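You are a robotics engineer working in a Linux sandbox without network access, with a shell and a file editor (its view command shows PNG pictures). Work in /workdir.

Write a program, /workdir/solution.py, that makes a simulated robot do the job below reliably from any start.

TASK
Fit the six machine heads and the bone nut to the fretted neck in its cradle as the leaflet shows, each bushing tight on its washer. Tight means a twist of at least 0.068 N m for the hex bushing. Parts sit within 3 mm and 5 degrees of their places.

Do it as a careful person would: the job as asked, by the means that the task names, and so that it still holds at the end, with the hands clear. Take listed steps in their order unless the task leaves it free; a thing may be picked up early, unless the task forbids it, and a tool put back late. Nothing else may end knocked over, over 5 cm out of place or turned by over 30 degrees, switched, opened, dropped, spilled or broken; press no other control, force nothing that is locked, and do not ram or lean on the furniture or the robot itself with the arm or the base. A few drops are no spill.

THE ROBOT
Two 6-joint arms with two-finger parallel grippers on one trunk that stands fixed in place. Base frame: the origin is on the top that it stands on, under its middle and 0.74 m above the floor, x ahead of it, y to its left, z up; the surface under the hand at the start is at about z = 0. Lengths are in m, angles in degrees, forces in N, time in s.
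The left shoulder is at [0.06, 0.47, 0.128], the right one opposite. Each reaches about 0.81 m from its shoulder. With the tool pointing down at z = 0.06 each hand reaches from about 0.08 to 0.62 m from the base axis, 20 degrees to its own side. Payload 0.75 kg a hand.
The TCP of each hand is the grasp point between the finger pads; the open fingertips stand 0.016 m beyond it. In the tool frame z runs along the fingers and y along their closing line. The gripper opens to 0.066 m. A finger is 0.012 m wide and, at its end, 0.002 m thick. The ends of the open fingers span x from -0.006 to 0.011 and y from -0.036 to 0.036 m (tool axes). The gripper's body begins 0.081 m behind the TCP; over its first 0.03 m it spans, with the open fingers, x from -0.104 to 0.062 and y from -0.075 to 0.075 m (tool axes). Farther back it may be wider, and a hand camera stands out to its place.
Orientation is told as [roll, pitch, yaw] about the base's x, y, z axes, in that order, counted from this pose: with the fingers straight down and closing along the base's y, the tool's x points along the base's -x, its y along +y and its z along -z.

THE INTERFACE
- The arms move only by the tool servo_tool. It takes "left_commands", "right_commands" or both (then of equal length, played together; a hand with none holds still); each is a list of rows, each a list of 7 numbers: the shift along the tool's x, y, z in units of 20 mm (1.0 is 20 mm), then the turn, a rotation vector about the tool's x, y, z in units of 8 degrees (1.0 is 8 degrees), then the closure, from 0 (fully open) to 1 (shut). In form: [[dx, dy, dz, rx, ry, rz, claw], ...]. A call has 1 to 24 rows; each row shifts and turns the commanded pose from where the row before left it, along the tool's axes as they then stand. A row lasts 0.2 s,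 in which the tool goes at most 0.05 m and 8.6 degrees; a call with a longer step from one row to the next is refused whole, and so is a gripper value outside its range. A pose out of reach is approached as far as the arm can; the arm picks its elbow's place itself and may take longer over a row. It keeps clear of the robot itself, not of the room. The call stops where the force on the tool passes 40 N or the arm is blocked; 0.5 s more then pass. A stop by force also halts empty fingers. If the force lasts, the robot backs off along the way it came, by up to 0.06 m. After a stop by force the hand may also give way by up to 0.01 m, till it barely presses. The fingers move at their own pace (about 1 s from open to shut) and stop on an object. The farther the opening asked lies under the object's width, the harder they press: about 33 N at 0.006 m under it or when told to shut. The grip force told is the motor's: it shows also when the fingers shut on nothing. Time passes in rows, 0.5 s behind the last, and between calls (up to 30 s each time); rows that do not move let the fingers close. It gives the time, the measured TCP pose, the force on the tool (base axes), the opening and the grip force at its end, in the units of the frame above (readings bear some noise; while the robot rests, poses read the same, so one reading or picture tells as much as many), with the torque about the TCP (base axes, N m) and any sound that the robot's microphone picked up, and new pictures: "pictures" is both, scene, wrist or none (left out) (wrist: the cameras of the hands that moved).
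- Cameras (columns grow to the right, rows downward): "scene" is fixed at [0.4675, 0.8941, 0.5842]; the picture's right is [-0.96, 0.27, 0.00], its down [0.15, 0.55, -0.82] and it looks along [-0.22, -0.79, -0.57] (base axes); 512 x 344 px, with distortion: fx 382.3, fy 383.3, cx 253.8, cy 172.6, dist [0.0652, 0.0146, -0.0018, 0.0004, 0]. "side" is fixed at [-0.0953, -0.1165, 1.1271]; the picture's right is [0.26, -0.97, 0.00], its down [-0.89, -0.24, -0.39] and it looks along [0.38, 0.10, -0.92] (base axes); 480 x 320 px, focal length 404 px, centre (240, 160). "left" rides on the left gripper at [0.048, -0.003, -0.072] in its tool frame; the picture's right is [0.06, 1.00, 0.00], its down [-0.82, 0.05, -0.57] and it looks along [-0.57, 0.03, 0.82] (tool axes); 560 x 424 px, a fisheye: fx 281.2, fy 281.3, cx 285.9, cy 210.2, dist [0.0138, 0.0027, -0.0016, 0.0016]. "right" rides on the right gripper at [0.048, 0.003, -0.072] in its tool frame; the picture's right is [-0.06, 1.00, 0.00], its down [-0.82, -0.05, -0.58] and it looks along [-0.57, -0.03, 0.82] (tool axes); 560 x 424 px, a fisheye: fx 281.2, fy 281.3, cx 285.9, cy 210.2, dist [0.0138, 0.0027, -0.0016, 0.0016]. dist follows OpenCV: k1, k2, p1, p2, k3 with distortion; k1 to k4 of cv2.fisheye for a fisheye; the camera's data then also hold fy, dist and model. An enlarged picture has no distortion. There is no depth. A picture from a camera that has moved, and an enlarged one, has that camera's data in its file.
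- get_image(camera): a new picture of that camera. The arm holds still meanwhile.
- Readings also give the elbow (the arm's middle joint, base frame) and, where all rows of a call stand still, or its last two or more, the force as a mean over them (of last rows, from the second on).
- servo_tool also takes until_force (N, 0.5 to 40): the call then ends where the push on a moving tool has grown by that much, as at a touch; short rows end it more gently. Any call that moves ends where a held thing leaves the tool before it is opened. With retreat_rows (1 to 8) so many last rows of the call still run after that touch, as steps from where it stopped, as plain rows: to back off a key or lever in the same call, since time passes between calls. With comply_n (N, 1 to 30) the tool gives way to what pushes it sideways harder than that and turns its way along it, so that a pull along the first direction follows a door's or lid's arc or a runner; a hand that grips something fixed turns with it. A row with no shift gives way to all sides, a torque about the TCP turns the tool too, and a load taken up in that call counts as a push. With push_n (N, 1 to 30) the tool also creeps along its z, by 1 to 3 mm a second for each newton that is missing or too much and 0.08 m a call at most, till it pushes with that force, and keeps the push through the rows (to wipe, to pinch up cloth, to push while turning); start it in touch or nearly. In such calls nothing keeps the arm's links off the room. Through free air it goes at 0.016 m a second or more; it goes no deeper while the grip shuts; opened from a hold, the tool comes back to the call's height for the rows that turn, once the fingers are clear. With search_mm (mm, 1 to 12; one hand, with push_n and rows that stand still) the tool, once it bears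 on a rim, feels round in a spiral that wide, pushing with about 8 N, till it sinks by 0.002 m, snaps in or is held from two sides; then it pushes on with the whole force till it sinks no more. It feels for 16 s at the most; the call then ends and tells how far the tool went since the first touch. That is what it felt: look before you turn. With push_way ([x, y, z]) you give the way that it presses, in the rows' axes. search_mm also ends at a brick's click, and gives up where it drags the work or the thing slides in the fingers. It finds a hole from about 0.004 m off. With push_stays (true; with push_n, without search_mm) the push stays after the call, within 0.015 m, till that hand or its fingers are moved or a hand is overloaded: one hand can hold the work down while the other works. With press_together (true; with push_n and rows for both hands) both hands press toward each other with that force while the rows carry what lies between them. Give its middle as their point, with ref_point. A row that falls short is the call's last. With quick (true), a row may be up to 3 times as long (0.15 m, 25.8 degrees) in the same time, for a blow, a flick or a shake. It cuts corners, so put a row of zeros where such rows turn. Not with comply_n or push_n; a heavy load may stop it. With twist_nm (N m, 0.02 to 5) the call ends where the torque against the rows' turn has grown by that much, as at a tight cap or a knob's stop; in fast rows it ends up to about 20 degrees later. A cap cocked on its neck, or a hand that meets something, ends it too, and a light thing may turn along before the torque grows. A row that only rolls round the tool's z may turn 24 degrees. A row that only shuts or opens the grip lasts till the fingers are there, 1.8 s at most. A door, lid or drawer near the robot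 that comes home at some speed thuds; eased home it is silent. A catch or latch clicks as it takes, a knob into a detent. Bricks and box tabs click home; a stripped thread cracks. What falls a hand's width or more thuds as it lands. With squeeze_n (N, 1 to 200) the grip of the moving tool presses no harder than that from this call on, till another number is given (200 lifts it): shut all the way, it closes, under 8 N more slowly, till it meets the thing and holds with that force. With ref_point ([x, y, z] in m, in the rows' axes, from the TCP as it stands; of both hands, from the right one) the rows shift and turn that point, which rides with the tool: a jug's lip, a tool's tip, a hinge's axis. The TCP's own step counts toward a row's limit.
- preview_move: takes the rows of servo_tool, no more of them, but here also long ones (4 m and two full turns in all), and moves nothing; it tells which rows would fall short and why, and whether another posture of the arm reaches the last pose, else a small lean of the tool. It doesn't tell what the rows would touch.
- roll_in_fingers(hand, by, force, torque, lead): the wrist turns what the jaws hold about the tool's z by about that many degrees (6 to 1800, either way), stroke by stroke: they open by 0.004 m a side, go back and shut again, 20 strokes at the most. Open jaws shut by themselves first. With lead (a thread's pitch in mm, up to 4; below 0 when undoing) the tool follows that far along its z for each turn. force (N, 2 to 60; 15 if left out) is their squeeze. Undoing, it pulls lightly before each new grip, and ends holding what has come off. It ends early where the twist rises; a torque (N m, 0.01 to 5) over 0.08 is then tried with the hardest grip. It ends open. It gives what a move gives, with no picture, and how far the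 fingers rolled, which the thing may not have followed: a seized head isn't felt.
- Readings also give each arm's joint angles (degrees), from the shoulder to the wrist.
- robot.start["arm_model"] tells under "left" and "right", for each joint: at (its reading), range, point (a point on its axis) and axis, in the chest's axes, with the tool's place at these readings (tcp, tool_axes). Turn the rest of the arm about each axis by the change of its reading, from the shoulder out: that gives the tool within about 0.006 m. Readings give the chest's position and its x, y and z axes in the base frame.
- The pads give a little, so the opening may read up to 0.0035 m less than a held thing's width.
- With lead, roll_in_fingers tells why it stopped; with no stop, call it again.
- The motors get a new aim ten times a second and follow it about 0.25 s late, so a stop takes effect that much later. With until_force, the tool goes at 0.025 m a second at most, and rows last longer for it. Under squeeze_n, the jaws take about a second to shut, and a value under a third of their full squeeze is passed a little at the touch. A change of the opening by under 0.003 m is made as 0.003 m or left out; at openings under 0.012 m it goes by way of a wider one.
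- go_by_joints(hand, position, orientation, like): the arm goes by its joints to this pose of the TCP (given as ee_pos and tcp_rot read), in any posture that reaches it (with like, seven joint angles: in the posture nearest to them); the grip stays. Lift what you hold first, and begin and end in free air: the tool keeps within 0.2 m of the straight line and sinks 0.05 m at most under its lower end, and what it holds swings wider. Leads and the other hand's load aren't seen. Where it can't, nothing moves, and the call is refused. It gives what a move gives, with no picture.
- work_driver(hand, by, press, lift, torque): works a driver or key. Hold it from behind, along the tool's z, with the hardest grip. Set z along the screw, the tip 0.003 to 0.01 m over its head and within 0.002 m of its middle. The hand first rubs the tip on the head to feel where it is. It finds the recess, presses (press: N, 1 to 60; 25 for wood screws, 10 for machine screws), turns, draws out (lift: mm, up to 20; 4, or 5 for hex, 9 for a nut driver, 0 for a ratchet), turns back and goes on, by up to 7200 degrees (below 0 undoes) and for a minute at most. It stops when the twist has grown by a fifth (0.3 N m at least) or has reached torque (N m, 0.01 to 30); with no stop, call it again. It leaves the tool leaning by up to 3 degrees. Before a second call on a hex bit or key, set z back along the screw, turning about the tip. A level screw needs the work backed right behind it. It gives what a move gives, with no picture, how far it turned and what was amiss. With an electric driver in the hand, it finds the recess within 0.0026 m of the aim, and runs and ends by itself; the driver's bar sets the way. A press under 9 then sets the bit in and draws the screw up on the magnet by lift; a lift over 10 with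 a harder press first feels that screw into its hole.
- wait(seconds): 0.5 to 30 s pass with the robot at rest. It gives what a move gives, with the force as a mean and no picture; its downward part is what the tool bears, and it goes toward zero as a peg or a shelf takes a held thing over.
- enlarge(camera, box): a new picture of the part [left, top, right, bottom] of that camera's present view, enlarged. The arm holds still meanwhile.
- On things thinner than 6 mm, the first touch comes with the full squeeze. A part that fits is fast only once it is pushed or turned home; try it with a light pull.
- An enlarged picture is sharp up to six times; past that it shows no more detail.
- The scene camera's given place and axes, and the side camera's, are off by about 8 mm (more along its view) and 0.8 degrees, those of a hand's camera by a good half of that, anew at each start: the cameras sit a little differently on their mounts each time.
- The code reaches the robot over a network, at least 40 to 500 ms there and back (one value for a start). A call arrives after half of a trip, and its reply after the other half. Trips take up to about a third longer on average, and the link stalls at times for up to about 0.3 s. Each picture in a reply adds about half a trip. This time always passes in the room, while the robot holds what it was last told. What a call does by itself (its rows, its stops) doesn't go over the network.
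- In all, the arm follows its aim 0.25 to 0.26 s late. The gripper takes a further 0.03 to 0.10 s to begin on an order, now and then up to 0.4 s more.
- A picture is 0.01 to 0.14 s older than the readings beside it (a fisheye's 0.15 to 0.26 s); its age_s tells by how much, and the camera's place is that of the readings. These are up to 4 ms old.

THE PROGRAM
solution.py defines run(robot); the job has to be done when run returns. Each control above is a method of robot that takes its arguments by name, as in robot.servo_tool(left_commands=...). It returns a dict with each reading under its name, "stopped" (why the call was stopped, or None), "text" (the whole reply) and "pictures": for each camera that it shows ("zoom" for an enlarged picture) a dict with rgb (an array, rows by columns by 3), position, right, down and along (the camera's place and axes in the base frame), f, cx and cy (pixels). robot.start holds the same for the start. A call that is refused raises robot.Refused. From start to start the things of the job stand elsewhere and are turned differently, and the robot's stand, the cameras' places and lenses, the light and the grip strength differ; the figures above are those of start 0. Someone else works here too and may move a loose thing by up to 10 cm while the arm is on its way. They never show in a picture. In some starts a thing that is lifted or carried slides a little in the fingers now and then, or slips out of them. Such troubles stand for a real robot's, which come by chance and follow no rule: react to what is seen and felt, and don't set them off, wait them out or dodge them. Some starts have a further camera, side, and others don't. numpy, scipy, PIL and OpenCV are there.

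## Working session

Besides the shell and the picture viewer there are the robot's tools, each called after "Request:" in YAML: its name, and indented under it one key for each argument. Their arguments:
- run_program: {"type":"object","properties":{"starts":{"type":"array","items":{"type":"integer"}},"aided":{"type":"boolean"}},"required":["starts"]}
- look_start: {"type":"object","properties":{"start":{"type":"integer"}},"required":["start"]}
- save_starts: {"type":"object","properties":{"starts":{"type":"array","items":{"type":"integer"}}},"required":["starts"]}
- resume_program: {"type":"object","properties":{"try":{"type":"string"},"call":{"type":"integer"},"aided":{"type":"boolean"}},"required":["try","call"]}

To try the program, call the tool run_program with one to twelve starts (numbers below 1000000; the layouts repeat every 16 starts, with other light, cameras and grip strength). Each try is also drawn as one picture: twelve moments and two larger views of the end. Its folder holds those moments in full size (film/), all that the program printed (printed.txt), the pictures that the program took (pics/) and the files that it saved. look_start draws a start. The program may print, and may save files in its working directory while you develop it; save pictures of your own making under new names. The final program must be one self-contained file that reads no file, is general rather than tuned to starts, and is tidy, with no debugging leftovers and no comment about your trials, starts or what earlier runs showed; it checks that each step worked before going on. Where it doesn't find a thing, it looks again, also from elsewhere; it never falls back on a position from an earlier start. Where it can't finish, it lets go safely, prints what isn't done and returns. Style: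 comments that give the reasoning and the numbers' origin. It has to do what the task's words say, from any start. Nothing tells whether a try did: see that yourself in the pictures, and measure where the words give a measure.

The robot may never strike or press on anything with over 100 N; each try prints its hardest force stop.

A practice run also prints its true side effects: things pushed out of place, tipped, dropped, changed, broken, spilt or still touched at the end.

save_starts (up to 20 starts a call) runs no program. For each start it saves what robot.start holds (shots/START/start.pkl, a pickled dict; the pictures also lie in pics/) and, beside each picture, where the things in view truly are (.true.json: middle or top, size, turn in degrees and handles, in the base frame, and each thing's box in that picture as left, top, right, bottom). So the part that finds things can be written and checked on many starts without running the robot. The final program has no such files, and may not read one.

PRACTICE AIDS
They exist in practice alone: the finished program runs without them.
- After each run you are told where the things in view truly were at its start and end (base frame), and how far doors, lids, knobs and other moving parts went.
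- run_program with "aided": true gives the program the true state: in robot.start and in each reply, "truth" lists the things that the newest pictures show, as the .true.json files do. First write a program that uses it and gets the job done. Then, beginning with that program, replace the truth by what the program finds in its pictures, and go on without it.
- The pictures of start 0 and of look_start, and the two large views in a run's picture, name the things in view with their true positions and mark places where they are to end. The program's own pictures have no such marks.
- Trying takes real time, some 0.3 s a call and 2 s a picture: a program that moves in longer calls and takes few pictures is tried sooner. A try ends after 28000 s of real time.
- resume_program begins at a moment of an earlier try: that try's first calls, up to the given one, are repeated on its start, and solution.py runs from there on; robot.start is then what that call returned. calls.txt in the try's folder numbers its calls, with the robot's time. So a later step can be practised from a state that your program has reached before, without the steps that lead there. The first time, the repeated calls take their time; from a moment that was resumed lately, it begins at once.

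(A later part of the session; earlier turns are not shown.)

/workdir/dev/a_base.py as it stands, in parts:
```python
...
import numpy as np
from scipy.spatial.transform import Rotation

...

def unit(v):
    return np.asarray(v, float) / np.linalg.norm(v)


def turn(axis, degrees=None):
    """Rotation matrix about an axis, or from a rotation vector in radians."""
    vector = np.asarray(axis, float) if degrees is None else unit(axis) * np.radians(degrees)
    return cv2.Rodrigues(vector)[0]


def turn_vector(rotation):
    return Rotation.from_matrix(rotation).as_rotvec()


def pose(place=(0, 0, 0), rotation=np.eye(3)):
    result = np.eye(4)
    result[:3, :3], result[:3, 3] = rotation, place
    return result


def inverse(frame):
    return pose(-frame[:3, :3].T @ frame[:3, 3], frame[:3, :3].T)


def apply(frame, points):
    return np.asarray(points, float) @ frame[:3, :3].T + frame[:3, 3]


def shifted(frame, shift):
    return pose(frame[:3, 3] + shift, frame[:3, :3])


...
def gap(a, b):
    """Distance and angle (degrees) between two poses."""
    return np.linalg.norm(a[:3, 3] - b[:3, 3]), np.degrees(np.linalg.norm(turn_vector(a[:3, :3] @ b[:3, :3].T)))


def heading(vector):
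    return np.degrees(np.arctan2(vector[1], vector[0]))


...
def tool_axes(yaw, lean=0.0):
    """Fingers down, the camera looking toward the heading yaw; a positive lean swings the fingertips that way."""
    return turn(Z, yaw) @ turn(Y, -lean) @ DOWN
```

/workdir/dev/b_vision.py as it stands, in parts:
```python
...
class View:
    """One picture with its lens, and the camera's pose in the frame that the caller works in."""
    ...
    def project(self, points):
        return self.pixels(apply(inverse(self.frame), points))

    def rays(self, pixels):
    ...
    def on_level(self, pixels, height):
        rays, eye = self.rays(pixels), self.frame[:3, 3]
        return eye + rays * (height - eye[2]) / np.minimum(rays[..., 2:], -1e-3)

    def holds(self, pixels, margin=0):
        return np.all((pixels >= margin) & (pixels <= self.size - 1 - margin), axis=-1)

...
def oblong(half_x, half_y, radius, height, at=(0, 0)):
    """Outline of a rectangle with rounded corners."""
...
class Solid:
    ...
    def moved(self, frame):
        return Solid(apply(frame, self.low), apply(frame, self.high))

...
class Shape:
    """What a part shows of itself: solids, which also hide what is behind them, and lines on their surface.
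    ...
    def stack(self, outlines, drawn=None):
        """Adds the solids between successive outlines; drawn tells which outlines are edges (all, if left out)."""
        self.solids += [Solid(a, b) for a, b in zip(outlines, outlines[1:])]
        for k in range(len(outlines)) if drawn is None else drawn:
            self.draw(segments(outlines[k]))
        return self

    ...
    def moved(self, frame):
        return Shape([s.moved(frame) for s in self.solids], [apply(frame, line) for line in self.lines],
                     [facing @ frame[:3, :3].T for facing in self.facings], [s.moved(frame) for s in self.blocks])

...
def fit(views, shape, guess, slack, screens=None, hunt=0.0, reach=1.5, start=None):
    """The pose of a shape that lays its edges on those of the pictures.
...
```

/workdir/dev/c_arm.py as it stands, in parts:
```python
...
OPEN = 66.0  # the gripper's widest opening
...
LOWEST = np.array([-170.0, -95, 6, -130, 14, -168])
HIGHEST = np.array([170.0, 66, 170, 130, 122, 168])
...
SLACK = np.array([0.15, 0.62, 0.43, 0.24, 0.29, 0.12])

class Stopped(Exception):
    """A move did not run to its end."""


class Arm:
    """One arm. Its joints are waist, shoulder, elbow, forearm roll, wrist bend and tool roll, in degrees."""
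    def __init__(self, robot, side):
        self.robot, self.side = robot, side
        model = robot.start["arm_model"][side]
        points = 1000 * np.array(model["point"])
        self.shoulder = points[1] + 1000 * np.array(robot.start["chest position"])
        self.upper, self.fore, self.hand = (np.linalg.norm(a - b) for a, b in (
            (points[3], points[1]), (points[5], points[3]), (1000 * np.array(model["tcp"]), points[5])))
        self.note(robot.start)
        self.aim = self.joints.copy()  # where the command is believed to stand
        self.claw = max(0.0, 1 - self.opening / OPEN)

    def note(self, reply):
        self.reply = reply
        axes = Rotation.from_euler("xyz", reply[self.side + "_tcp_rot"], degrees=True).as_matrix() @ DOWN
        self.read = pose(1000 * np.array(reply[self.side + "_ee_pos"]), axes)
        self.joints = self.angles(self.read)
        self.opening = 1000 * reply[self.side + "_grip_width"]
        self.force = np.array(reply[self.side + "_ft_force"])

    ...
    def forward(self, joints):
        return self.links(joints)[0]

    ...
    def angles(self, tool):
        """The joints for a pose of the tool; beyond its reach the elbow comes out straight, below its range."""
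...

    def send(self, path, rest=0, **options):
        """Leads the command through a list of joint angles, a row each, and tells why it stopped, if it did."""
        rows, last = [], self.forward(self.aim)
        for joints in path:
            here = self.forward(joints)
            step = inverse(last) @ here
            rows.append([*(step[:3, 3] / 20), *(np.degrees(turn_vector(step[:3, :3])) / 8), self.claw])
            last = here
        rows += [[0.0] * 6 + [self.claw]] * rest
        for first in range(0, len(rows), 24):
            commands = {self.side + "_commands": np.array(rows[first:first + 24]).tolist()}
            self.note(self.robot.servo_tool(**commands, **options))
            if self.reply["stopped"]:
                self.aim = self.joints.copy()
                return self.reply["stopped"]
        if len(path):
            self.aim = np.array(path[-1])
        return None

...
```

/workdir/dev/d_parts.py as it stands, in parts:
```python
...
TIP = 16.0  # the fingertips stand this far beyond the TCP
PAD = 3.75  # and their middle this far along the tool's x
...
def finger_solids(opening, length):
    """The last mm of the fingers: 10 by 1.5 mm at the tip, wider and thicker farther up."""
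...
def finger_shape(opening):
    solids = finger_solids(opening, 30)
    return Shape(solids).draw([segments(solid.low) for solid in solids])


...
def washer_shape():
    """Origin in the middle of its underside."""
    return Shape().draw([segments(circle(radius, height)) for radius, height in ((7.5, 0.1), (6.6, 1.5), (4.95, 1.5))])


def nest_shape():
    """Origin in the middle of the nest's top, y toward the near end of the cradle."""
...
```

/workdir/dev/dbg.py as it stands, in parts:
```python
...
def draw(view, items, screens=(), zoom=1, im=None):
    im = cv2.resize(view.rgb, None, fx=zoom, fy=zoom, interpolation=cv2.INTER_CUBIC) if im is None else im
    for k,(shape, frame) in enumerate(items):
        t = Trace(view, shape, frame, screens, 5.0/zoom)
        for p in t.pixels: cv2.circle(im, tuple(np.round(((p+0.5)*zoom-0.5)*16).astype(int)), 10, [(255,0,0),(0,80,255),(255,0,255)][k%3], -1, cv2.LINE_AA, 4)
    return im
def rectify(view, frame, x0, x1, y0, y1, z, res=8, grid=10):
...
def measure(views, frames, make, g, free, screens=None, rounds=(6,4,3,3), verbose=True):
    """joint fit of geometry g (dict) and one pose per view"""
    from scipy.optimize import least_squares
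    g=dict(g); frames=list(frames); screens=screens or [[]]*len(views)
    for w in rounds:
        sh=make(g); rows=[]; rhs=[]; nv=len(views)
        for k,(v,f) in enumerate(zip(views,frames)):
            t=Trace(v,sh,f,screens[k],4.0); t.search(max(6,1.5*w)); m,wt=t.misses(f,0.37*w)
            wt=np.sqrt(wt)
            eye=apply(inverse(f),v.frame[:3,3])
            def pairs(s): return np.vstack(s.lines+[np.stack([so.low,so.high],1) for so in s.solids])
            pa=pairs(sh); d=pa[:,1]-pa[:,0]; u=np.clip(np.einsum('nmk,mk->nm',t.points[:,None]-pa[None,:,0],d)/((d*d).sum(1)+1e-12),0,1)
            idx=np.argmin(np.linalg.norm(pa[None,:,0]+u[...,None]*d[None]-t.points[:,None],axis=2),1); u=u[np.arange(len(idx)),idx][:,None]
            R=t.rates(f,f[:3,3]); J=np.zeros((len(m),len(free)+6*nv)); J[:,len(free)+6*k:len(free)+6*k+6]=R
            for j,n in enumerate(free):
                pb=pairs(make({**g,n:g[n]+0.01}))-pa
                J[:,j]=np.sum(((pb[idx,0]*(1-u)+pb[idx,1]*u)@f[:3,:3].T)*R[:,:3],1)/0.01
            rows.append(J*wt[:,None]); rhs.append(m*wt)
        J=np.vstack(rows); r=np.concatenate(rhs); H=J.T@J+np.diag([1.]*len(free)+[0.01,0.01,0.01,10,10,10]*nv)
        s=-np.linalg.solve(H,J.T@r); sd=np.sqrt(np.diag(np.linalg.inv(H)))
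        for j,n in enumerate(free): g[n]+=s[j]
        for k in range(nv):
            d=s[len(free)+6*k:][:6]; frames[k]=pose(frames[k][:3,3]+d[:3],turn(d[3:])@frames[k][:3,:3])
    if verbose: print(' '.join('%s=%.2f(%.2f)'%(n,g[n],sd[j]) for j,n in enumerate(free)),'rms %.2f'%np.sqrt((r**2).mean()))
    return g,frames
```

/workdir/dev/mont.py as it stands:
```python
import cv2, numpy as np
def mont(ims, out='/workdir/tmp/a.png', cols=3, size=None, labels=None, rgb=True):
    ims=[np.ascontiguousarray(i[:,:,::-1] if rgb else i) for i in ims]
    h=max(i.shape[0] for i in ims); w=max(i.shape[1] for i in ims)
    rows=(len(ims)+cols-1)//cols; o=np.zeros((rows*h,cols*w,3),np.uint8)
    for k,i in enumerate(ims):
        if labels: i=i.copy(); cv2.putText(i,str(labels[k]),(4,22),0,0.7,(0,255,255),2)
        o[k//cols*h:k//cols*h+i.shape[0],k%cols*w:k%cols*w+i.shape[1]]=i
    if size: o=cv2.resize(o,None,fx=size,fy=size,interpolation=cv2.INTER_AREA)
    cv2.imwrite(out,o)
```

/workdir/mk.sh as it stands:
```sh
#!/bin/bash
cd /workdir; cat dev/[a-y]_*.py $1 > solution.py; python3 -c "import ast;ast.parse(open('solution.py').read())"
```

View /workdir/tmp/a.png

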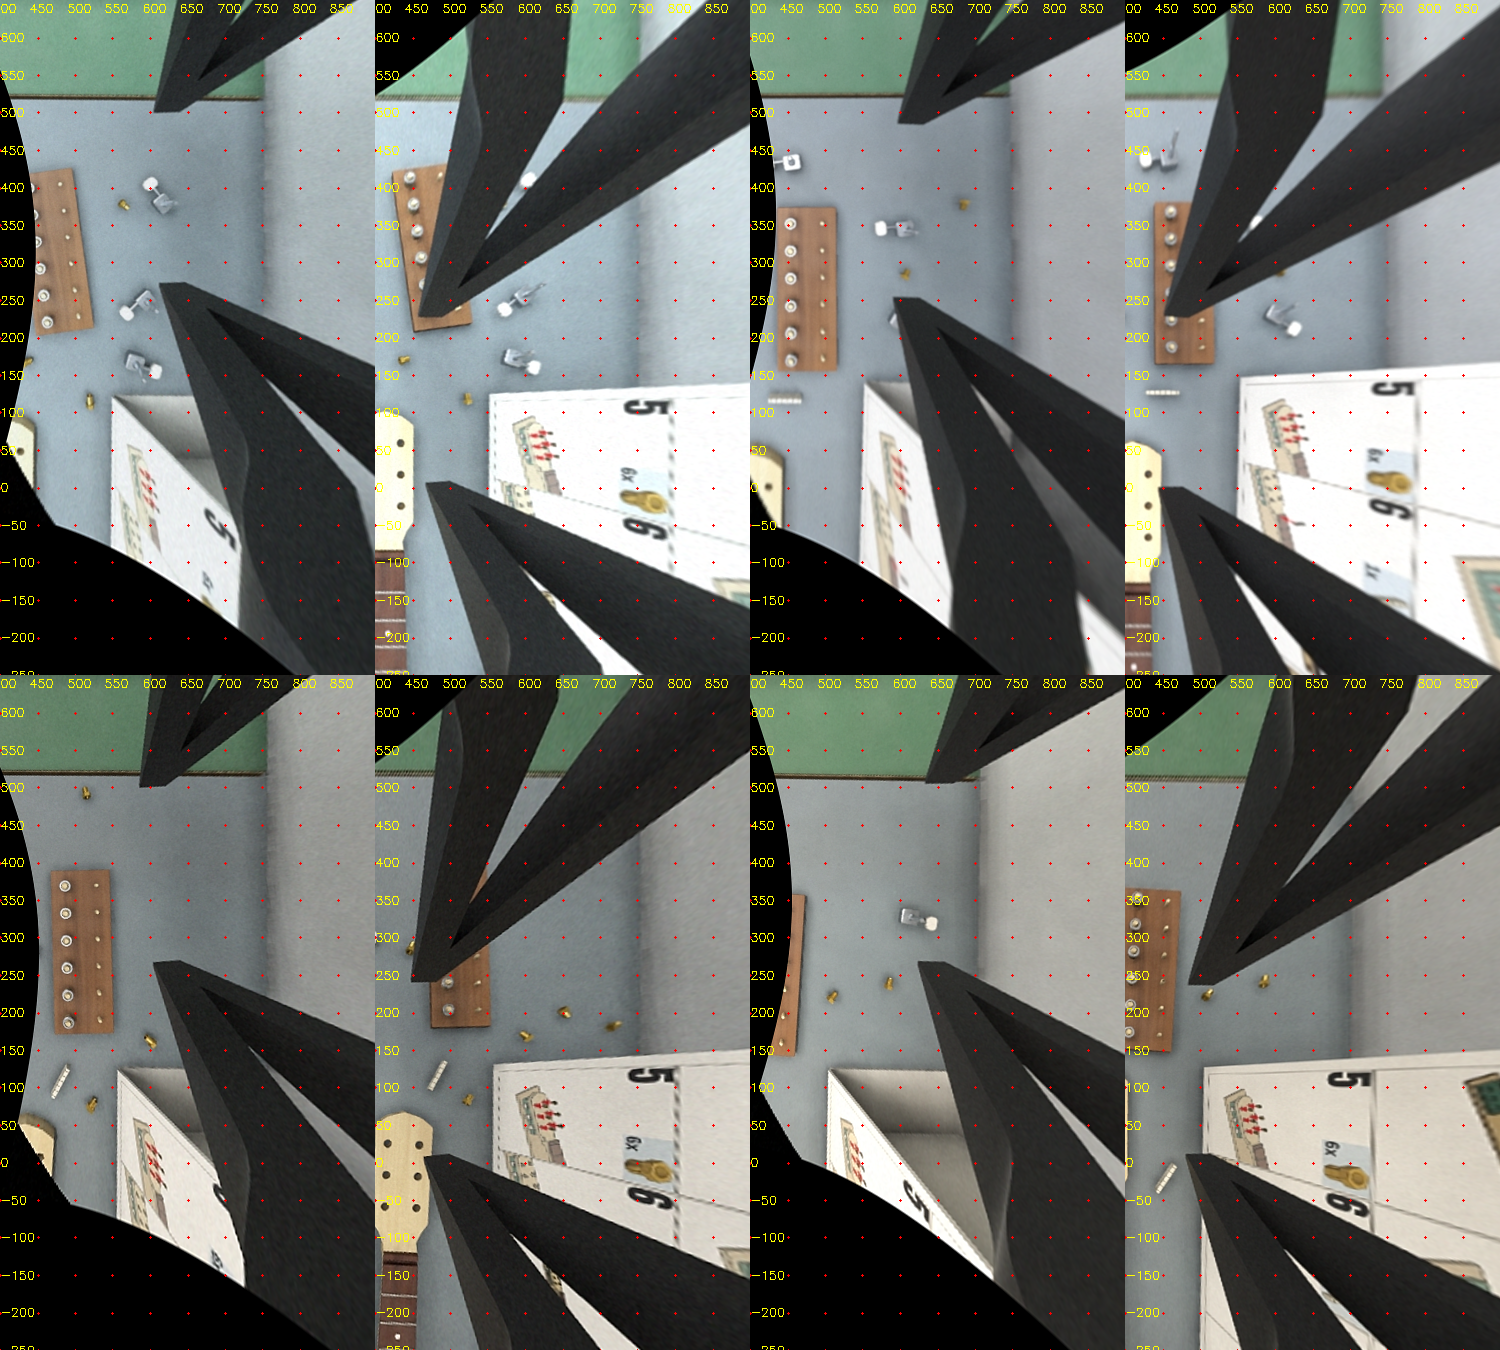

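```bash
cd /workdir; python3 - <<'E'
s=open('dev/c_arm.py').read()
s=s.replace('''        self.note(robot.start)
        self.aim = self.joints.copy()  # where the command is believed to stand
''','''        self.offsets = np.zeros(6)  # true joint angles less the read ones
        self.note(robot.start)
        self.lens = View(robot.start["pictures"][side])
        self.eye = inverse(self.read) @ self.lens.told  # the camera in the tool's frame
        self.aim = self.joints.copy()  # where the command is believed to stand
        self.sides = np.zeros(6)  # the way that each joint went last
''')
a=s.index("    def send(self")
s=s[:a]+'''    @property
    def tool(self):
        return self.forward(self.joints + self.offsets)

    def joints_for(self, tool):
        return self.angles(tool) - self.offsets

    def reaches(self, tool):
        joints = self.joints_for(tool)
        return bool(np.all((joints >= LOWEST) & (joints <= HIGHEST)))

    def send(self, path, rest=0, **options):
        """Leads the command through a list of joint angles, a row each, and tells why it stopped, if it did."""
        rows, last = [], self.forward(self.aim)
        for joints in path:
            here = self.forward(joints)
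            step = inverse(last) @ here
            rows.append([*(step[:3, 3] / 20), *(np.degrees(turn_vector(step[:3, :3])) / 8), self.claw])
            last = here
        rows += [[0.0] * 6 + [self.claw]] * rest
        for first in range(0, len(rows), 24):
            commands = {self.side + "_commands": np.array(rows[first:first + 24]).tolist()}
            self.note(self.robot.servo_tool(**commands, **options))
            if self.reply["stopped"]:
                self.aim, self.sides = self.joints.copy(), np.zeros(6)
                return self.reply["stopped"]
        if len(path):
            self.aim = np.array(path[-1])
        return None

    def follow(self, tools, step=45.0, **options):
        """Moves the joints through poses of the tool in rows of step mm at most, leading each joint by its slack."""
        before, last, path, aim = self.joints, self.joints, [], self.aim
        for goal in map(self.joints_for, tools):
            self.sides = np.where(np.abs(goal - last) > 0.15, np.sign(goal - last), self.sides)
            lead = goal + SLACK * self.sides
            count = 1
            while True:
                part = np.linspace(aim, lead, count + 1)
                frames = [self.forward(joints) for joints in part]
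                excess = max(np.max(np.divide(gap(a, b), (step, 8.3))) for a, b in zip(frames, frames[1:]))
                if excess <= 1:
                    break
                count = max(count + 1, int(count * excess))
            path += list(part[1:])
            last, aim = goal, lead
        stop = self.send(path, **options)
        if not stop:
            # Rows are relative, so errors in the belief would add up; but a joint that ran trails by just its slack.
            self.aim = np.where(np.abs(self.joints - before) > 2, self.joints + SLACK * self.sides, self.aim)
        return stop

    def settle(self, point, goal, wide=0.5, high=1.0, tries=8):
        """Brings a point of the hand, given in the tool's frame, within wide and high mm of the goal.

        The joints stick and slip by about 0.5 mm, the wrist's most, so only the first three are used, till a try lands well.
        """
        for attempt in range(tries + 1):
            here = apply(self.tool, point)
            miss = goal - here
            landed = np.linalg.norm(miss[:2]) < wide * (1 + 0.06 * attempt) and abs(miss[2]) < high * (1 + 0.06 * attempt)
            if landed or attempt == tries:
                return landed
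            rates = self.rates(self.joints + self.offsets, here)[:3]
            change = np.r_[np.linalg.solve(rates[:, :3], miss), 0, 0, 0]
            sides = np.where(np.abs(change) * np.linalg.norm(rates, axis=0) > 0.3, np.sign(change), self.sides)
            aim = self.aim + 0.8 * change + 0.5 * SLACK * (sides - self.sides)
            self.sides = sides
            if self.send(np.linspace(self.aim, aim, 2 + int(np.linalg.norm(miss) / 10))[1:]):
                return False

    def set_opening(self, width, **options):
        self.claw = float(np.clip(1 - width / OPEN, 0, 1))
        self.send([], rest=1, **options)

    def screens(self):
        """The fingers, as far as they stand in the camera's way."""
        return [solid.moved(self.tool) for solid in finger_solids(self.opening, 85)]

    def sights(self, point):
        """Whether a point shows in this hand's picture as it stands."""
        self.lens.frame = self.tool @ self.eye
        return bool(self.lens.holds(self.lens.project(point), 10))

    def look(self, point=None, radius=None):
        """The whole picture of this hand's camera, or an enlarged one of the ball about a point."""
        self.lens.frame = self.tool @ self.eye
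        if point is None:
            return View(self.robot.get_image(camera=self.side)["pictures"][self.side], self.lens.frame)
        half = np.clip(radius / np.linalg.norm(point - self.lens.frame[:3, 3]) * self.lens.focal[0], 30, 150)
        middle = np.clip(self.lens.project(point), half, self.lens.size - half)
        box = [int(corner) for corner in np.r_[middle - half, middle + half]]
        return View(self.robot.enlarge(camera=self.side, box=box)["pictures"]["zoom"], self.lens.frame)

    def viewpoint(self, point, distance, yaw, lean=0.0, off=15.0):
        """The tool's pose in which the camera sees the point from that far, off degrees ahead of the fingers' way."""
        axes = tool_axes(yaw, lean)
        return pose(point - axes @ (distance * turn(Y, -off)[:, 2] + self.eye[:3, 3]), axes)
'''
open('dev/c_arm.py','w').write(s)
E
cat > dev/e_calib.py <<'E'


# ---------------------------------------------------------------- finding the cameras' and the joints' errors

def find_eye(arm):
    """The camera sits some mm off its told place; the open fingers in its picture tell where it is."""
    for hunt in (9, 14):
        arm.set_opening(OPEN)
        view = arm.look(apply(arm.tool, [PAD, 0, TIP - 5]), 52)
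        view.frame = arm.eye
        fingers = fit([view], finger_shape(arm.opening), pose(), (5, 5, 5, 0.6, 0.6, 0.6), hunt=hunt, reach=4)
        if fingers.share > 0.75:
            arm.eye = inverse(fingers.frame) @ arm.eye
            return
        arm.follow([shifted(arm.tool, [-20, 0, 20])])
    raise Failed("the %s camera does not show the fingers" % arm.side)


def find_offsets(arm, eye, sightings, known=None):
    """Sets the joint offsets that make all sightings of the nest agree, and returns the nest's pose.

    A sighting is the joints as read and the nest's pose in the camera's frame. The nest is level, 27 mm over the table.
    """
    tips = pose([0, 0, TIP])

    def mount(values):
        return tips @ pose(values[6:9], turn(np.radians(values[9:12]))) @ inverse(tips) @ eye

    def nest(values):
        return pose([*values[12:14], NEST_TOP], turn(Z, values[14])) if known is None else known

    def misses(values):
        seen = [arm.forward(joints + values[:6]) @ mount(values) @ sighted for joints, sighted in sightings]
        goal = nest(values)
        apart = [np.r_[(frame[:3, 3] - goal[:3, 3]) / 0.5, turn_vector(frame[:3, :3] @ goal[:3, :3].T) / np.radians(0.2)]
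                 for frame in seen]
        # The offsets come to about 3 degrees; the fingers gave the camera's place to 0.3 mm and 0.3 degrees.
        return np.concatenate(apart + [values[:6] / 3, values[6:12] / 0.3])

    first = arm.forward(sightings[0][0]) @ eye @ sightings[0][1]
    values = least_squares(misses, np.r_[np.zeros(12), first[:2, 3], heading(first[:3, 0])]).x
    values = least_squares(misses, values, loss="soft_l1", f_scale=2).x
    arm.offsets, arm.eye = values[:6], mount(values)
    return nest(values)
E
python3 - <<'E'
s=open('/workdir/dev/a_base.py').read()
s=s.replace("from scipy.spatial.transform","from scipy.optimize import least_squares\nfrom scipy.spatial.transform")
s=s.replace("\n\ndef unit(v):",'\n\nclass Failed(Exception):\n    """A step that cannot be done."""\n\n\ndef unit(v):')
open('/workdir/dev/a_base.py','w').write(s)
s=open('/workdir/dev/c_arm.py').read()
s=s.replace('''class Stopped(Exception):
    """A move did not run to its end."""


''','')
open('/workdir/dev/c_arm.py','w').write(s)
s=open('/workdir/dev/d_parts.py').read()
s=s.replace("POSTS =","NEST_TOP = 27.0\nPOSTS =")
open('/workdir/dev/d_parts.py','w').write(s)
E
cat > tmp/exp4.py <<'E'

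import pickle
np.set_printoptions(precision=2, suppress=True, linewidth=160)
def run(robot):
    L,R=Arm(robot,'left'),Arm(robot,'right'); LOG=[]; NEST=nest_shape()
    def keep(v,tag,**k): v.blurred={}; LOG.append(dict(tag=tag,v=dict(v.__dict__),L=L.tool,R=R.tool,**k))
    find_eye(L); find_eye(R)
    R.follow([pose((300,-330,230),tool_axes(0))])
    P=np.array([300,47,27.]); N=pose(P)
    def cal(a,views,known=None):
        S=[]; eye=a.eye; G=N
        for yaw,lean,off,dist in views:
            T=a.viewpoint(P,dist,yaw,lean,off)
            if not a.reaches(T): continue
            a.follow([T],rest=1); v=a.look(P,75)
            f=fit([v],NEST,G,(10,10,10,4,4,4),[a.screens()],hunt=22,reach=4); f=fit([v],NEST,f.frame,(10,10,10,3,3,3),[a.screens()])
            if f.share>0.75: S.append((a.joints,inverse(v.frame)@f.frame)); G=find_offsets(a,eye,S,known)
        print(len(S),a.offsets,G[:3,3]); return G
    N=cal(L,((-60,0,15,200),(-60,25,30,200),(-130,0,15,200),(-150,25,30,200),(-60,0,50,330),(20,25,30,200),(60,0,15,200)))
    L.follow([pose((300,330,230),tool_axes(0))])
    cal(R,((0,0,25,200),(60,0,25,200),(60,20,30,200),(130,10,30,200),(60,10,40,330)),N)
    for y in (-265,-545):
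        Q=apply(N,[0,y,10])
        for yaw,lean,off in ((0,0,10),(0,10,45),(-80 if y<-400 else 90,10,45)):
            R.follow([R.viewpoint(Q,200,yaw,lean,off)],rest=1); keep(R.look(Q,70),'rest',N=N)
    R.follow([pose((350,-200,260),tool_axes(0,25))],rest=1); keep(R.look(),'leaflet')
    L.follow([pose((400,300,260),tool_axes(-50,25))],rest=1); keep(L.look(),'leaflet')
    L.follow([pose((560,350,200),tool_axes(-85,30))],rest=1); keep(L.look(),'leaflet')
    L.follow([pose((300,250,230),tool_axes(-90,55))],rest=1)
    for yaw,w in ((0,66),(90,66),(90,20),(180,20)):
        R.claw=1-w/66; R.follow([pose((300,-80,150),tool_axes(yaw))],rest=3); L.note(R.reply); keep(L.look(apply(R.tool,[0,0,-90]),150),'hand')
    R.follow([pose((300,-330,230),tool_axes(0))])
    Q=np.array([281,234,5.])
    L.follow([pose((300,250,230),tool_axes(-40))])
    for yaw,lean,off,d in ((-90,0,15,140),(-90,10,45,170),(0,10,45,170),(90,0,45,170)):
        L.follow([L.viewpoint(Q,d,yaw,lean,off)],rest=1); keep(L.look(Q,27),'nut')
    Q=np.array([470,310,10.])
    for yaw,lean,off,d in ((0,0,10,260),(0,10,45,260)):
        L.follow([L.viewpoint(Q,d,yaw,lean,off)],rest=1); keep(L.look(Q,120),'strip')
    pickle.dump(LOG,open('log.pkl','wb'))
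E
cat >> dev/dbg.py <<'E'
def unpack(d):
    v=View.__new__(View); v.__dict__.update(d); v.blurred={}; return v
E
./mk.sh tmp/exp4.py
```

```text
(no output)
```

Request:
run_program:
  starts: [2]

```text
start 2: the program ran to its end; ended at 99 s after 71 calls; force stops 0; side effects: none; picture: runs/010_start2/film.png
truly, at the start (base frame, m): fretted maple neck middle [0.411, -0.222, 0.014], turned -89.0 degrees; slotted bone nut middle [0.281, 0.234, 0.005], turned -89.0 degrees; machine head middle [0.289, 0.284, 0.02], turned 36.0 degrees; dished washer middle [0.436, 0.399, 0.018], turned -82.0 degrees; machine head middle [0.264, 0.417, 0.02], turned 148.0 degrees; dished washer middle [0.441, 0.365, 0.018], turned -82.0 degrees; machine head middle [0.206, 0.201, 0.02], turned 24.0 degrees; dished washer middle [0.446, 0.332, 0.018], turned -82.0 degrees; machine head middle [0.602, 0.393, 0.02], turned 40.0 degrees; dished washer middle [0.451, 0.298, 0.018], turned -82.0 degrees; machine head middle [0.586, 0.17, 0.02], turned -106.0 degrees; dished washer middle [0.456, 0.264, 0.018], turned -82.0 degrees; machine head middle [0.577, 0.248, 0.02], turned 134.0 degrees; dished washer middle [0.46, 0.231, 0.018], turned -82.0 degrees; hex bushing middle [0.559, 0.379, 0.005], turned -36.0 degrees; hex bushing middle [0.517, 0.121, 0.005], turned 93.0 degrees
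truly, at the end (base frame, m): fretted maple neck middle [0.411, -0.222, 0.014], turned -89.0 degrees; slotted bone nut middle [0.281, 0.234, 0.005], turned -89.0 degrees; machine head middle [0.289, 0.284, 0.02], turned 36.0 degrees; dished washer middle [0.436, 0.399, 0.018], turned -82.0 degrees; machine head middle [0.264, 0.417, 0.02], turned 148.0 degrees; dished washer middle [0.441, 0.365, 0.018], turned -82.0 degrees; machine head middle [0.206, 0.2, 0.02], turned 24.0 degrees; dished washer middle [0.446, 0.332, 0.018], turned -82.0 degrees; machine head middle [0.602, 0.393, 0.02], turned 40.0 degrees; dished washer middle [0.451, 0.298, 0.018], turned -82.0 degrees; machine head middle [0.586, 0.17, 0.02], turned -106.0 degrees; dished washer middle [0.456, 0.264, 0.018], turned -82.0 degrees; machine head middle [0.577, 0.248, 0.02], turned 134.0 degrees; dished washer middle [0.46, 0.231, 0.018], turned -82.0 degrees; hex bushing middle [0.559, 0.379, 0.005], turned -36.0 degrees; hex bushing middle [0.517, 0.121, 0.005], turned 93.0 degrees
7 [-0.41  0.18 -0.36 -0.98 -1.4  -1.94] [297.36  41.95  27.  ]
5 [-2.26 -2.21  1.33  4.68  1.24  2.58] [297.36  41.95  27.  ]
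```

```bash
cd /workdir; cat > tmp/a.py <<'E'
exec(open('/workdir/dev/dbg.py').read())
L=pickle.load(open('runs/010_start2/log.pkl','rb'))
ims=[]
for e in L[6:17]:
    v=unpack(e['v']); im=v.rgb.copy()
    if e['tag']=='hand': im=np.clip((im/255.)**0.55*290,0,255).astype(np.uint8)
    ims.append(im)
mont(ims,cols=4,size=0.72,labels=list(range(6,17)))
E
python3 tmp/a.py
```

```text
(no output)
```

View /workdir/tmp/a.png

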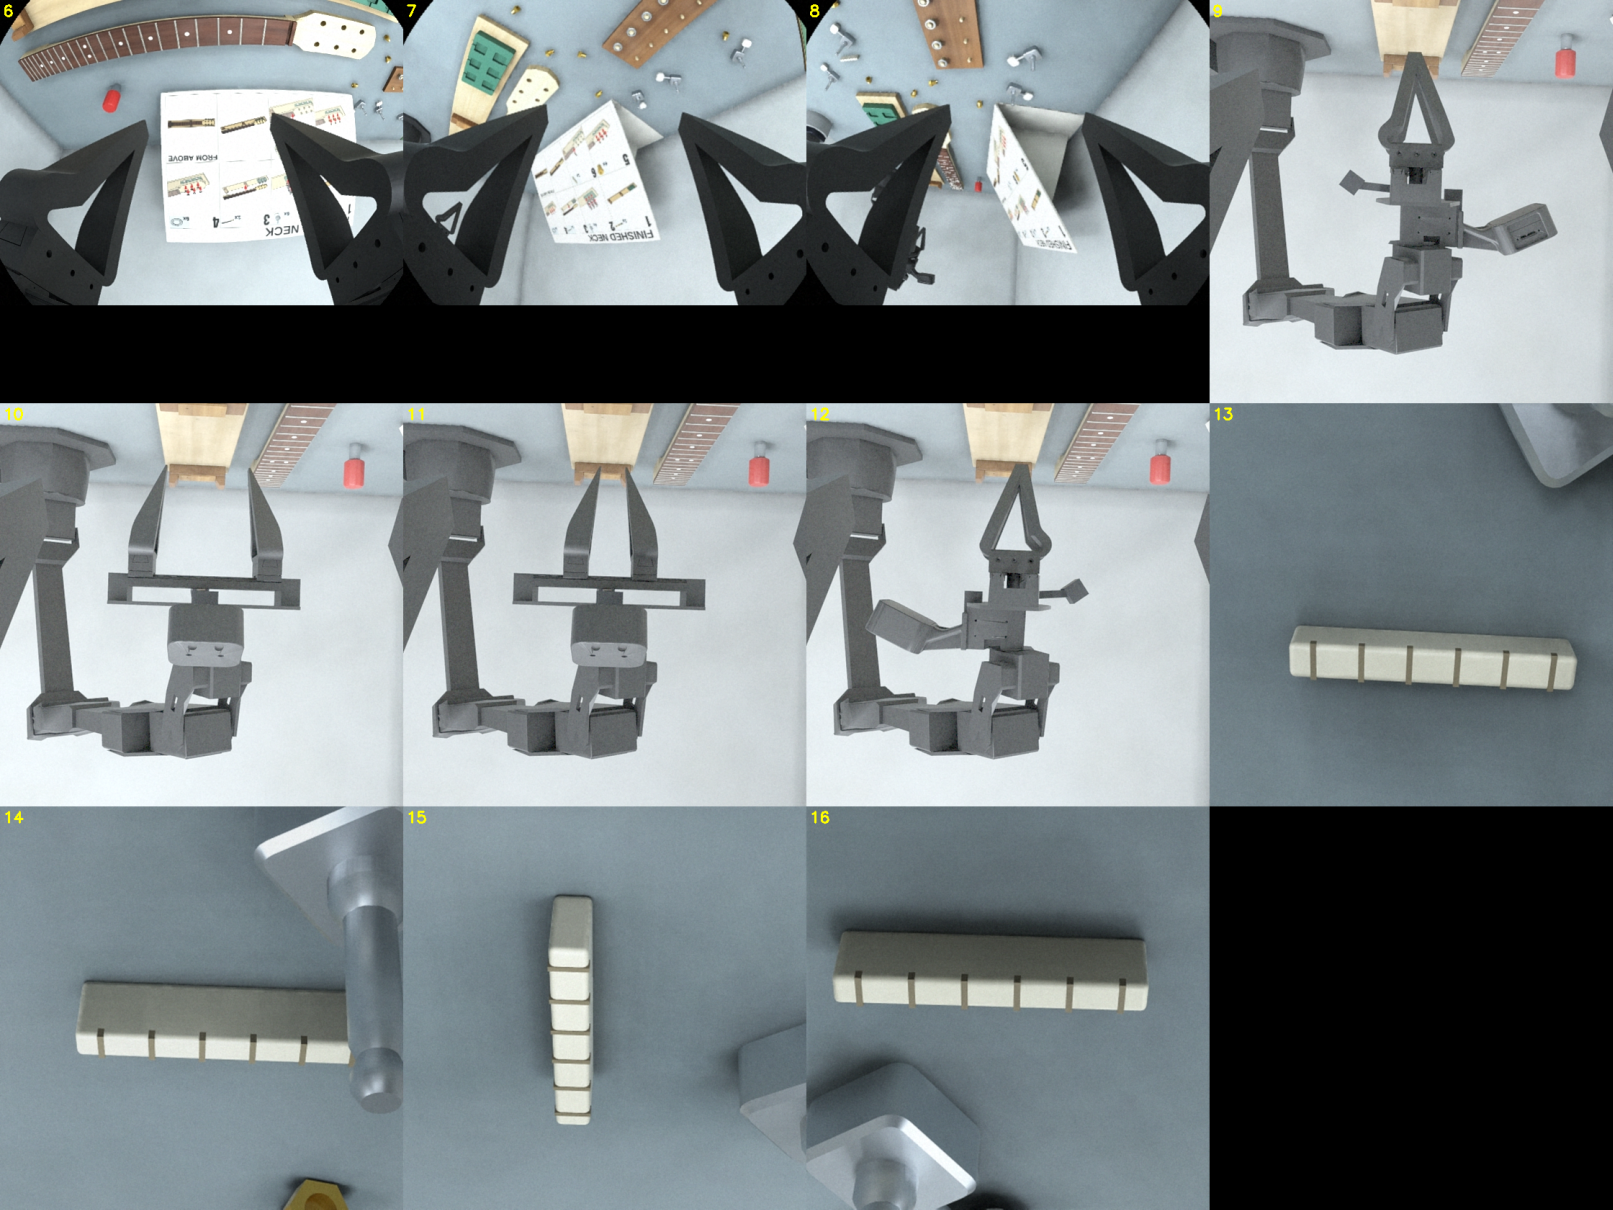

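```bash
cd /workdir; cat > tmp/a.py <<'E'
exec(open('/workdir/dev/dbg.py').read())
L=pickle.load(open('runs/010_start2/log.pkl','rb'))
g=lambda im:np.clip((im/255.)**0.55*290,0,255).astype(np.uint8)
ims=[]
for i,R in ((9,np.array([X,-Z,Y]).T),(10,np.array([Y,-Z,-X]).T)):
    v=unpack(L[i]['v']); v.rgb=g(v.rgb); ims.append(rectify(v,L[i]['R']@pose((0,0,0),R),-120,120,-30,240,0,res=2.2,grid=20))
# rests, in the nest frame
for i,z in ((0,13),(3,8)):
    v=unpack(L[i]['v']); y=(-265,-545)[i//3]; ims.append(rectify(v,L[i]['N'],-70,70,y-60,y+60,z,res=3.7,grid=20))
v=unpack(L[17]['v']); ims.append(rectify(v,pose(),400,560,190,440,9,res=2.3,grid=20))
ims.append(L[18]['v']['rgb'])
mont(ims,cols=3)
def tri(pairs):
    A=np.zeros((3,3));b=np.zeros(3)
    for i,p in pairs:
        v=unpack(L[i]['v']); d=v.rays(np.array(p,float)); M=np.eye(3)-np.outer(d,d); A+=M; b+=M@v.frame[:3,3]
    return np.linalg.solve(A,b)
s=1/.72
print('top left',tri([(7,((660-403)*s,240*s)),(8,((1077-806)*s,252*s))]))
print('top right',tri([(7,((555-403)*s,243*s)),(6,(167*s,241*s))]))
print('foot left',tri([(7,((611-403)*s,100*s)),(8,((998-806)*s,103*s)),(6,(354*s,94*s))]))
print('foot right',unpack(L[6]['v']).on_level(np.array([161*s,93*s]),0),'base back',unpack(L[7]['v']).on_level(np.array([(662-403)*s,136*s]),0))
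print('wall',unpack(L[8]['v']).on_level(np.array([[(1150-806)*s,62*s],[(1190-806)*s,30*s]]),0))
E
python3 tmp/a.py
```

```text
top left [696.78 118.3  266.14]
top right [ 696.55 -304.7   265.68]
foot left [550.06 120.3    3.96]
foot right [ 546.24 -303.16    0.  ] base back [739.43 114.95   0.  ]
wall [[777.25 287.54   0.  ]
 [800.61 370.56  -0.  ]]
```

View /workdir/tmp/a.png

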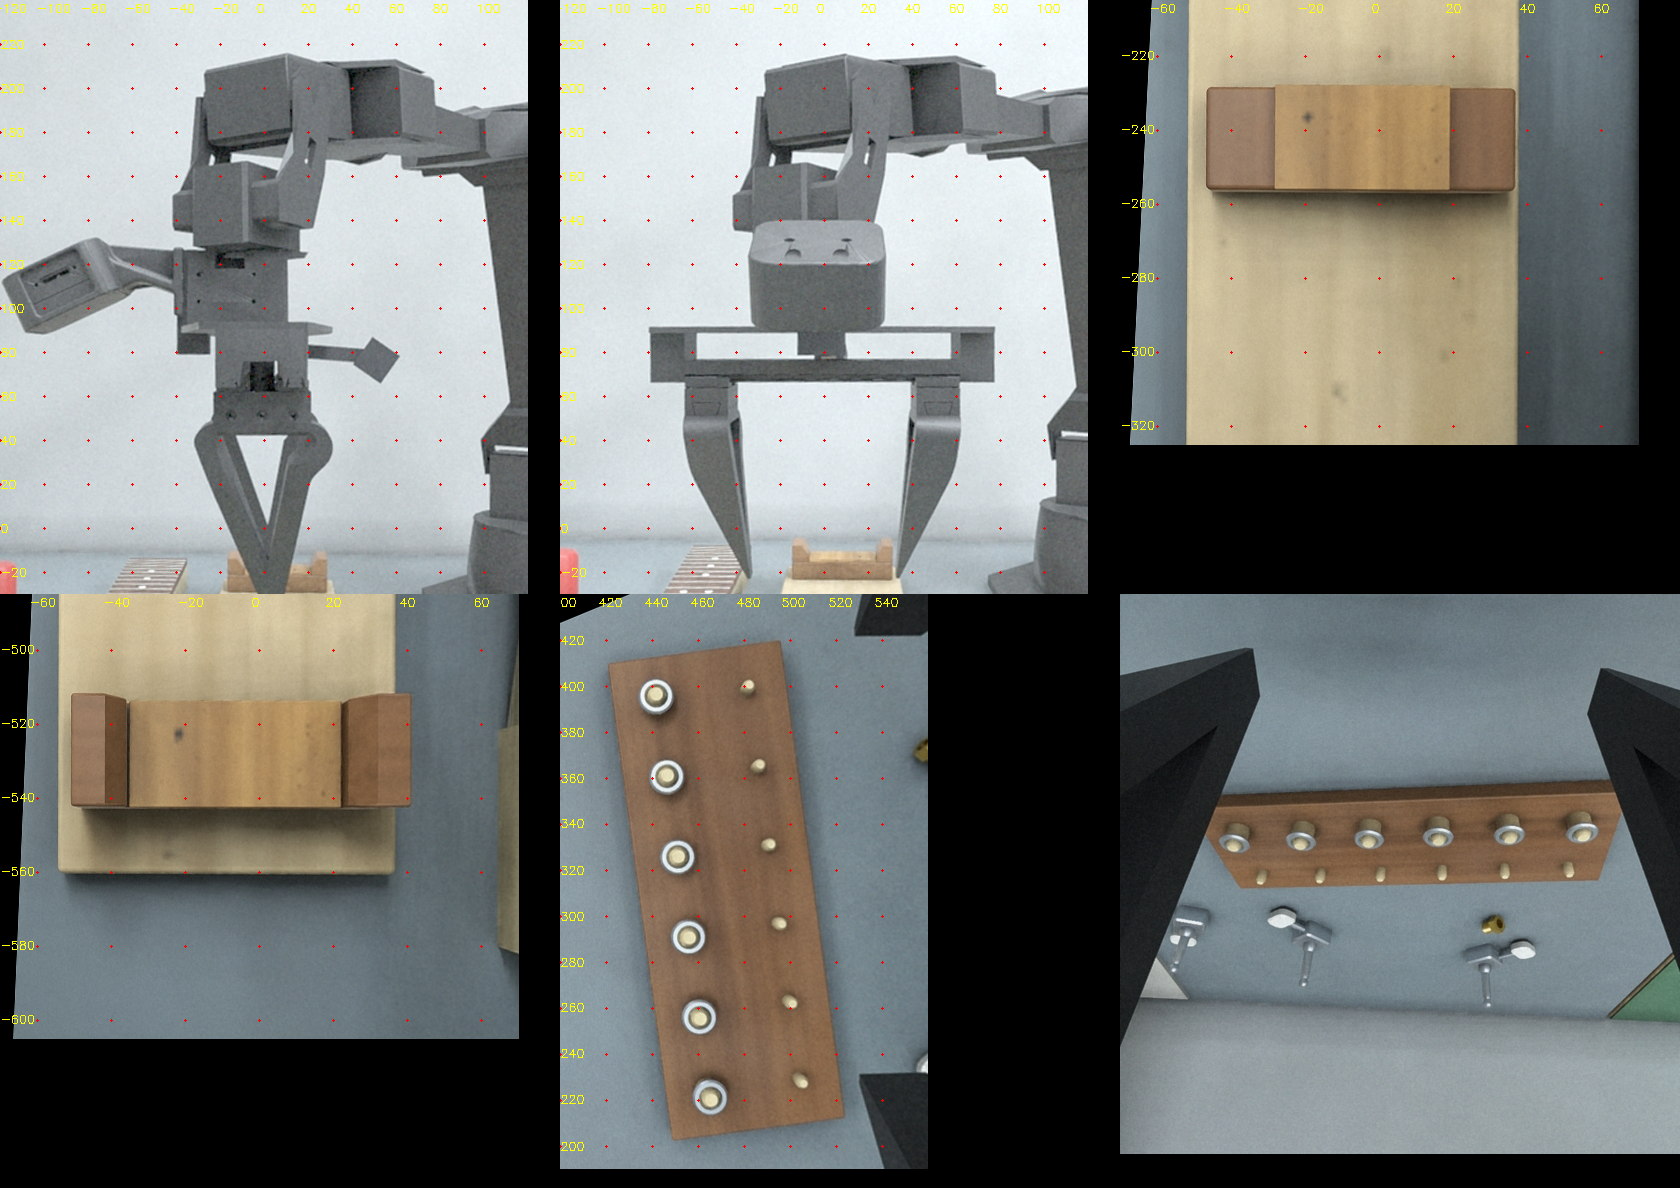

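```bash
cd /workdir
cat > tmp/geo7.py <<'E'
exec(open('/workdir/dev/dbg.py').read())
L=pickle.load(open('runs/010_start2/log.pkl','rb'))
def nut(g):
    s=Shape(); c=g['c']
    s.stack([oblong(g['a']-g['cb'],g['b']-g['cb'],.3,0),oblong(g['a'],g['b'],g['r'],g['cb']),oblong(g['a'],g['b'],g['r'],g['h']-c),oblong(g['a']-c,g['b']-c,.3,g['h'])],[0,1,2,3] if g['all'] else [1,2])
    for k in range(6):
        for d in (-1,1):
            x=(k-2.5)*g['p']+d*g['w']; s.draw([[x,-2.3,g['hs']],[x,2.3,g['hs']]],Z)
    return s
g=dict(a=21,b=2.5,r=.8,h=10,c=.5,cb=.3,p=7,w=.4,hs=10.1,all=1)
V=[unpack(e['v']) for e in L[13:17]]; V=[V[0],V[2],V[3]]
fr=[fit([v],nut(g),pose((279,230,0),turn(Z,1)),(5,5,2,1,1,4),hunt=10,reach=1.5) for v in V]
print([(f.share,f.frame[:3,3]) for f in fr])
g,fr=measure(V,[f.frame for f in fr],nut,g,['b','r','h','c','cb','p','w','hs'],rounds=(8,6,4,4,3,3)); print([f[:3,3] for f in fr])
ims=[draw(v,[(nut(g),f)],zoom=2)[200:920,100:1020] for v,f in zip(V,fr)]
def strip(g):
    s=Shape(); s.stack([oblong(g['a'],g['b'],1,0),oblong(g['a'],g['b'],1,g['h'])])
    for k in range(6): s=s+washer_shape().moved(pose((g['x'],(k-2.5)*34,17)))
    return s
g=dict(a=38,b=104,h=9,x=-20)
V=[unpack(e['v']) for e in L[17:19]]
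fr=[fit([v],strip(g),pose((465,311,0),turn(Z,8)),(5,5,2,1,1,4),hunt=10,reach=2) for v in V]
g,fr=measure(V,[f.frame for f in fr],strip,g,list(g),rounds=(8,6,4,4,3,3)); print([f[:3,3] for f in fr])
CAL=pickle.load(open('tmp/cal3.pkl','rb')); L=pickle.load(open(f'runs/007_start2/log.pkl','rb'))[0]
ims.append(rectify(View(L[5]['pic'],CAL[2,'left'][1][5]),pose(),-50,200,-150,150,0,res=2.4,grid=20))
mont(ims,cols=2,size=.7)
E
python3 tmp/geo7.py
```

```text
[(np.float64(0.7887253842930098), array([284.32, 228.85,  -0.64])), (np.float64(0.7157073253415116), array([286.07, 228.63,  -1.1 ])), (np.float64(0.8243913742609972), array([284.06, 228.79,  -1.02]))]
b=2.49(0.00) r=0.64(0.05) h=9.41(0.07) c=0.01(0.01) cb=0.22(0.06) p=7.01(0.01) w=0.45(0.01) hs=9.94(0.07) rms 0.42
[array([284.34, 228.75,  -0.92]), array([285.75, 228.66,  -0.72]), array([284.03, 228.78,  -0.94])]
a=37.97(0.06) b=105.13(0.09) h=8.06(0.09) x=-19.83(0.11) rms 0.49
[array([472.31, 311.31,   0.06]), array([472.32, 311.49,   0.48])]
```

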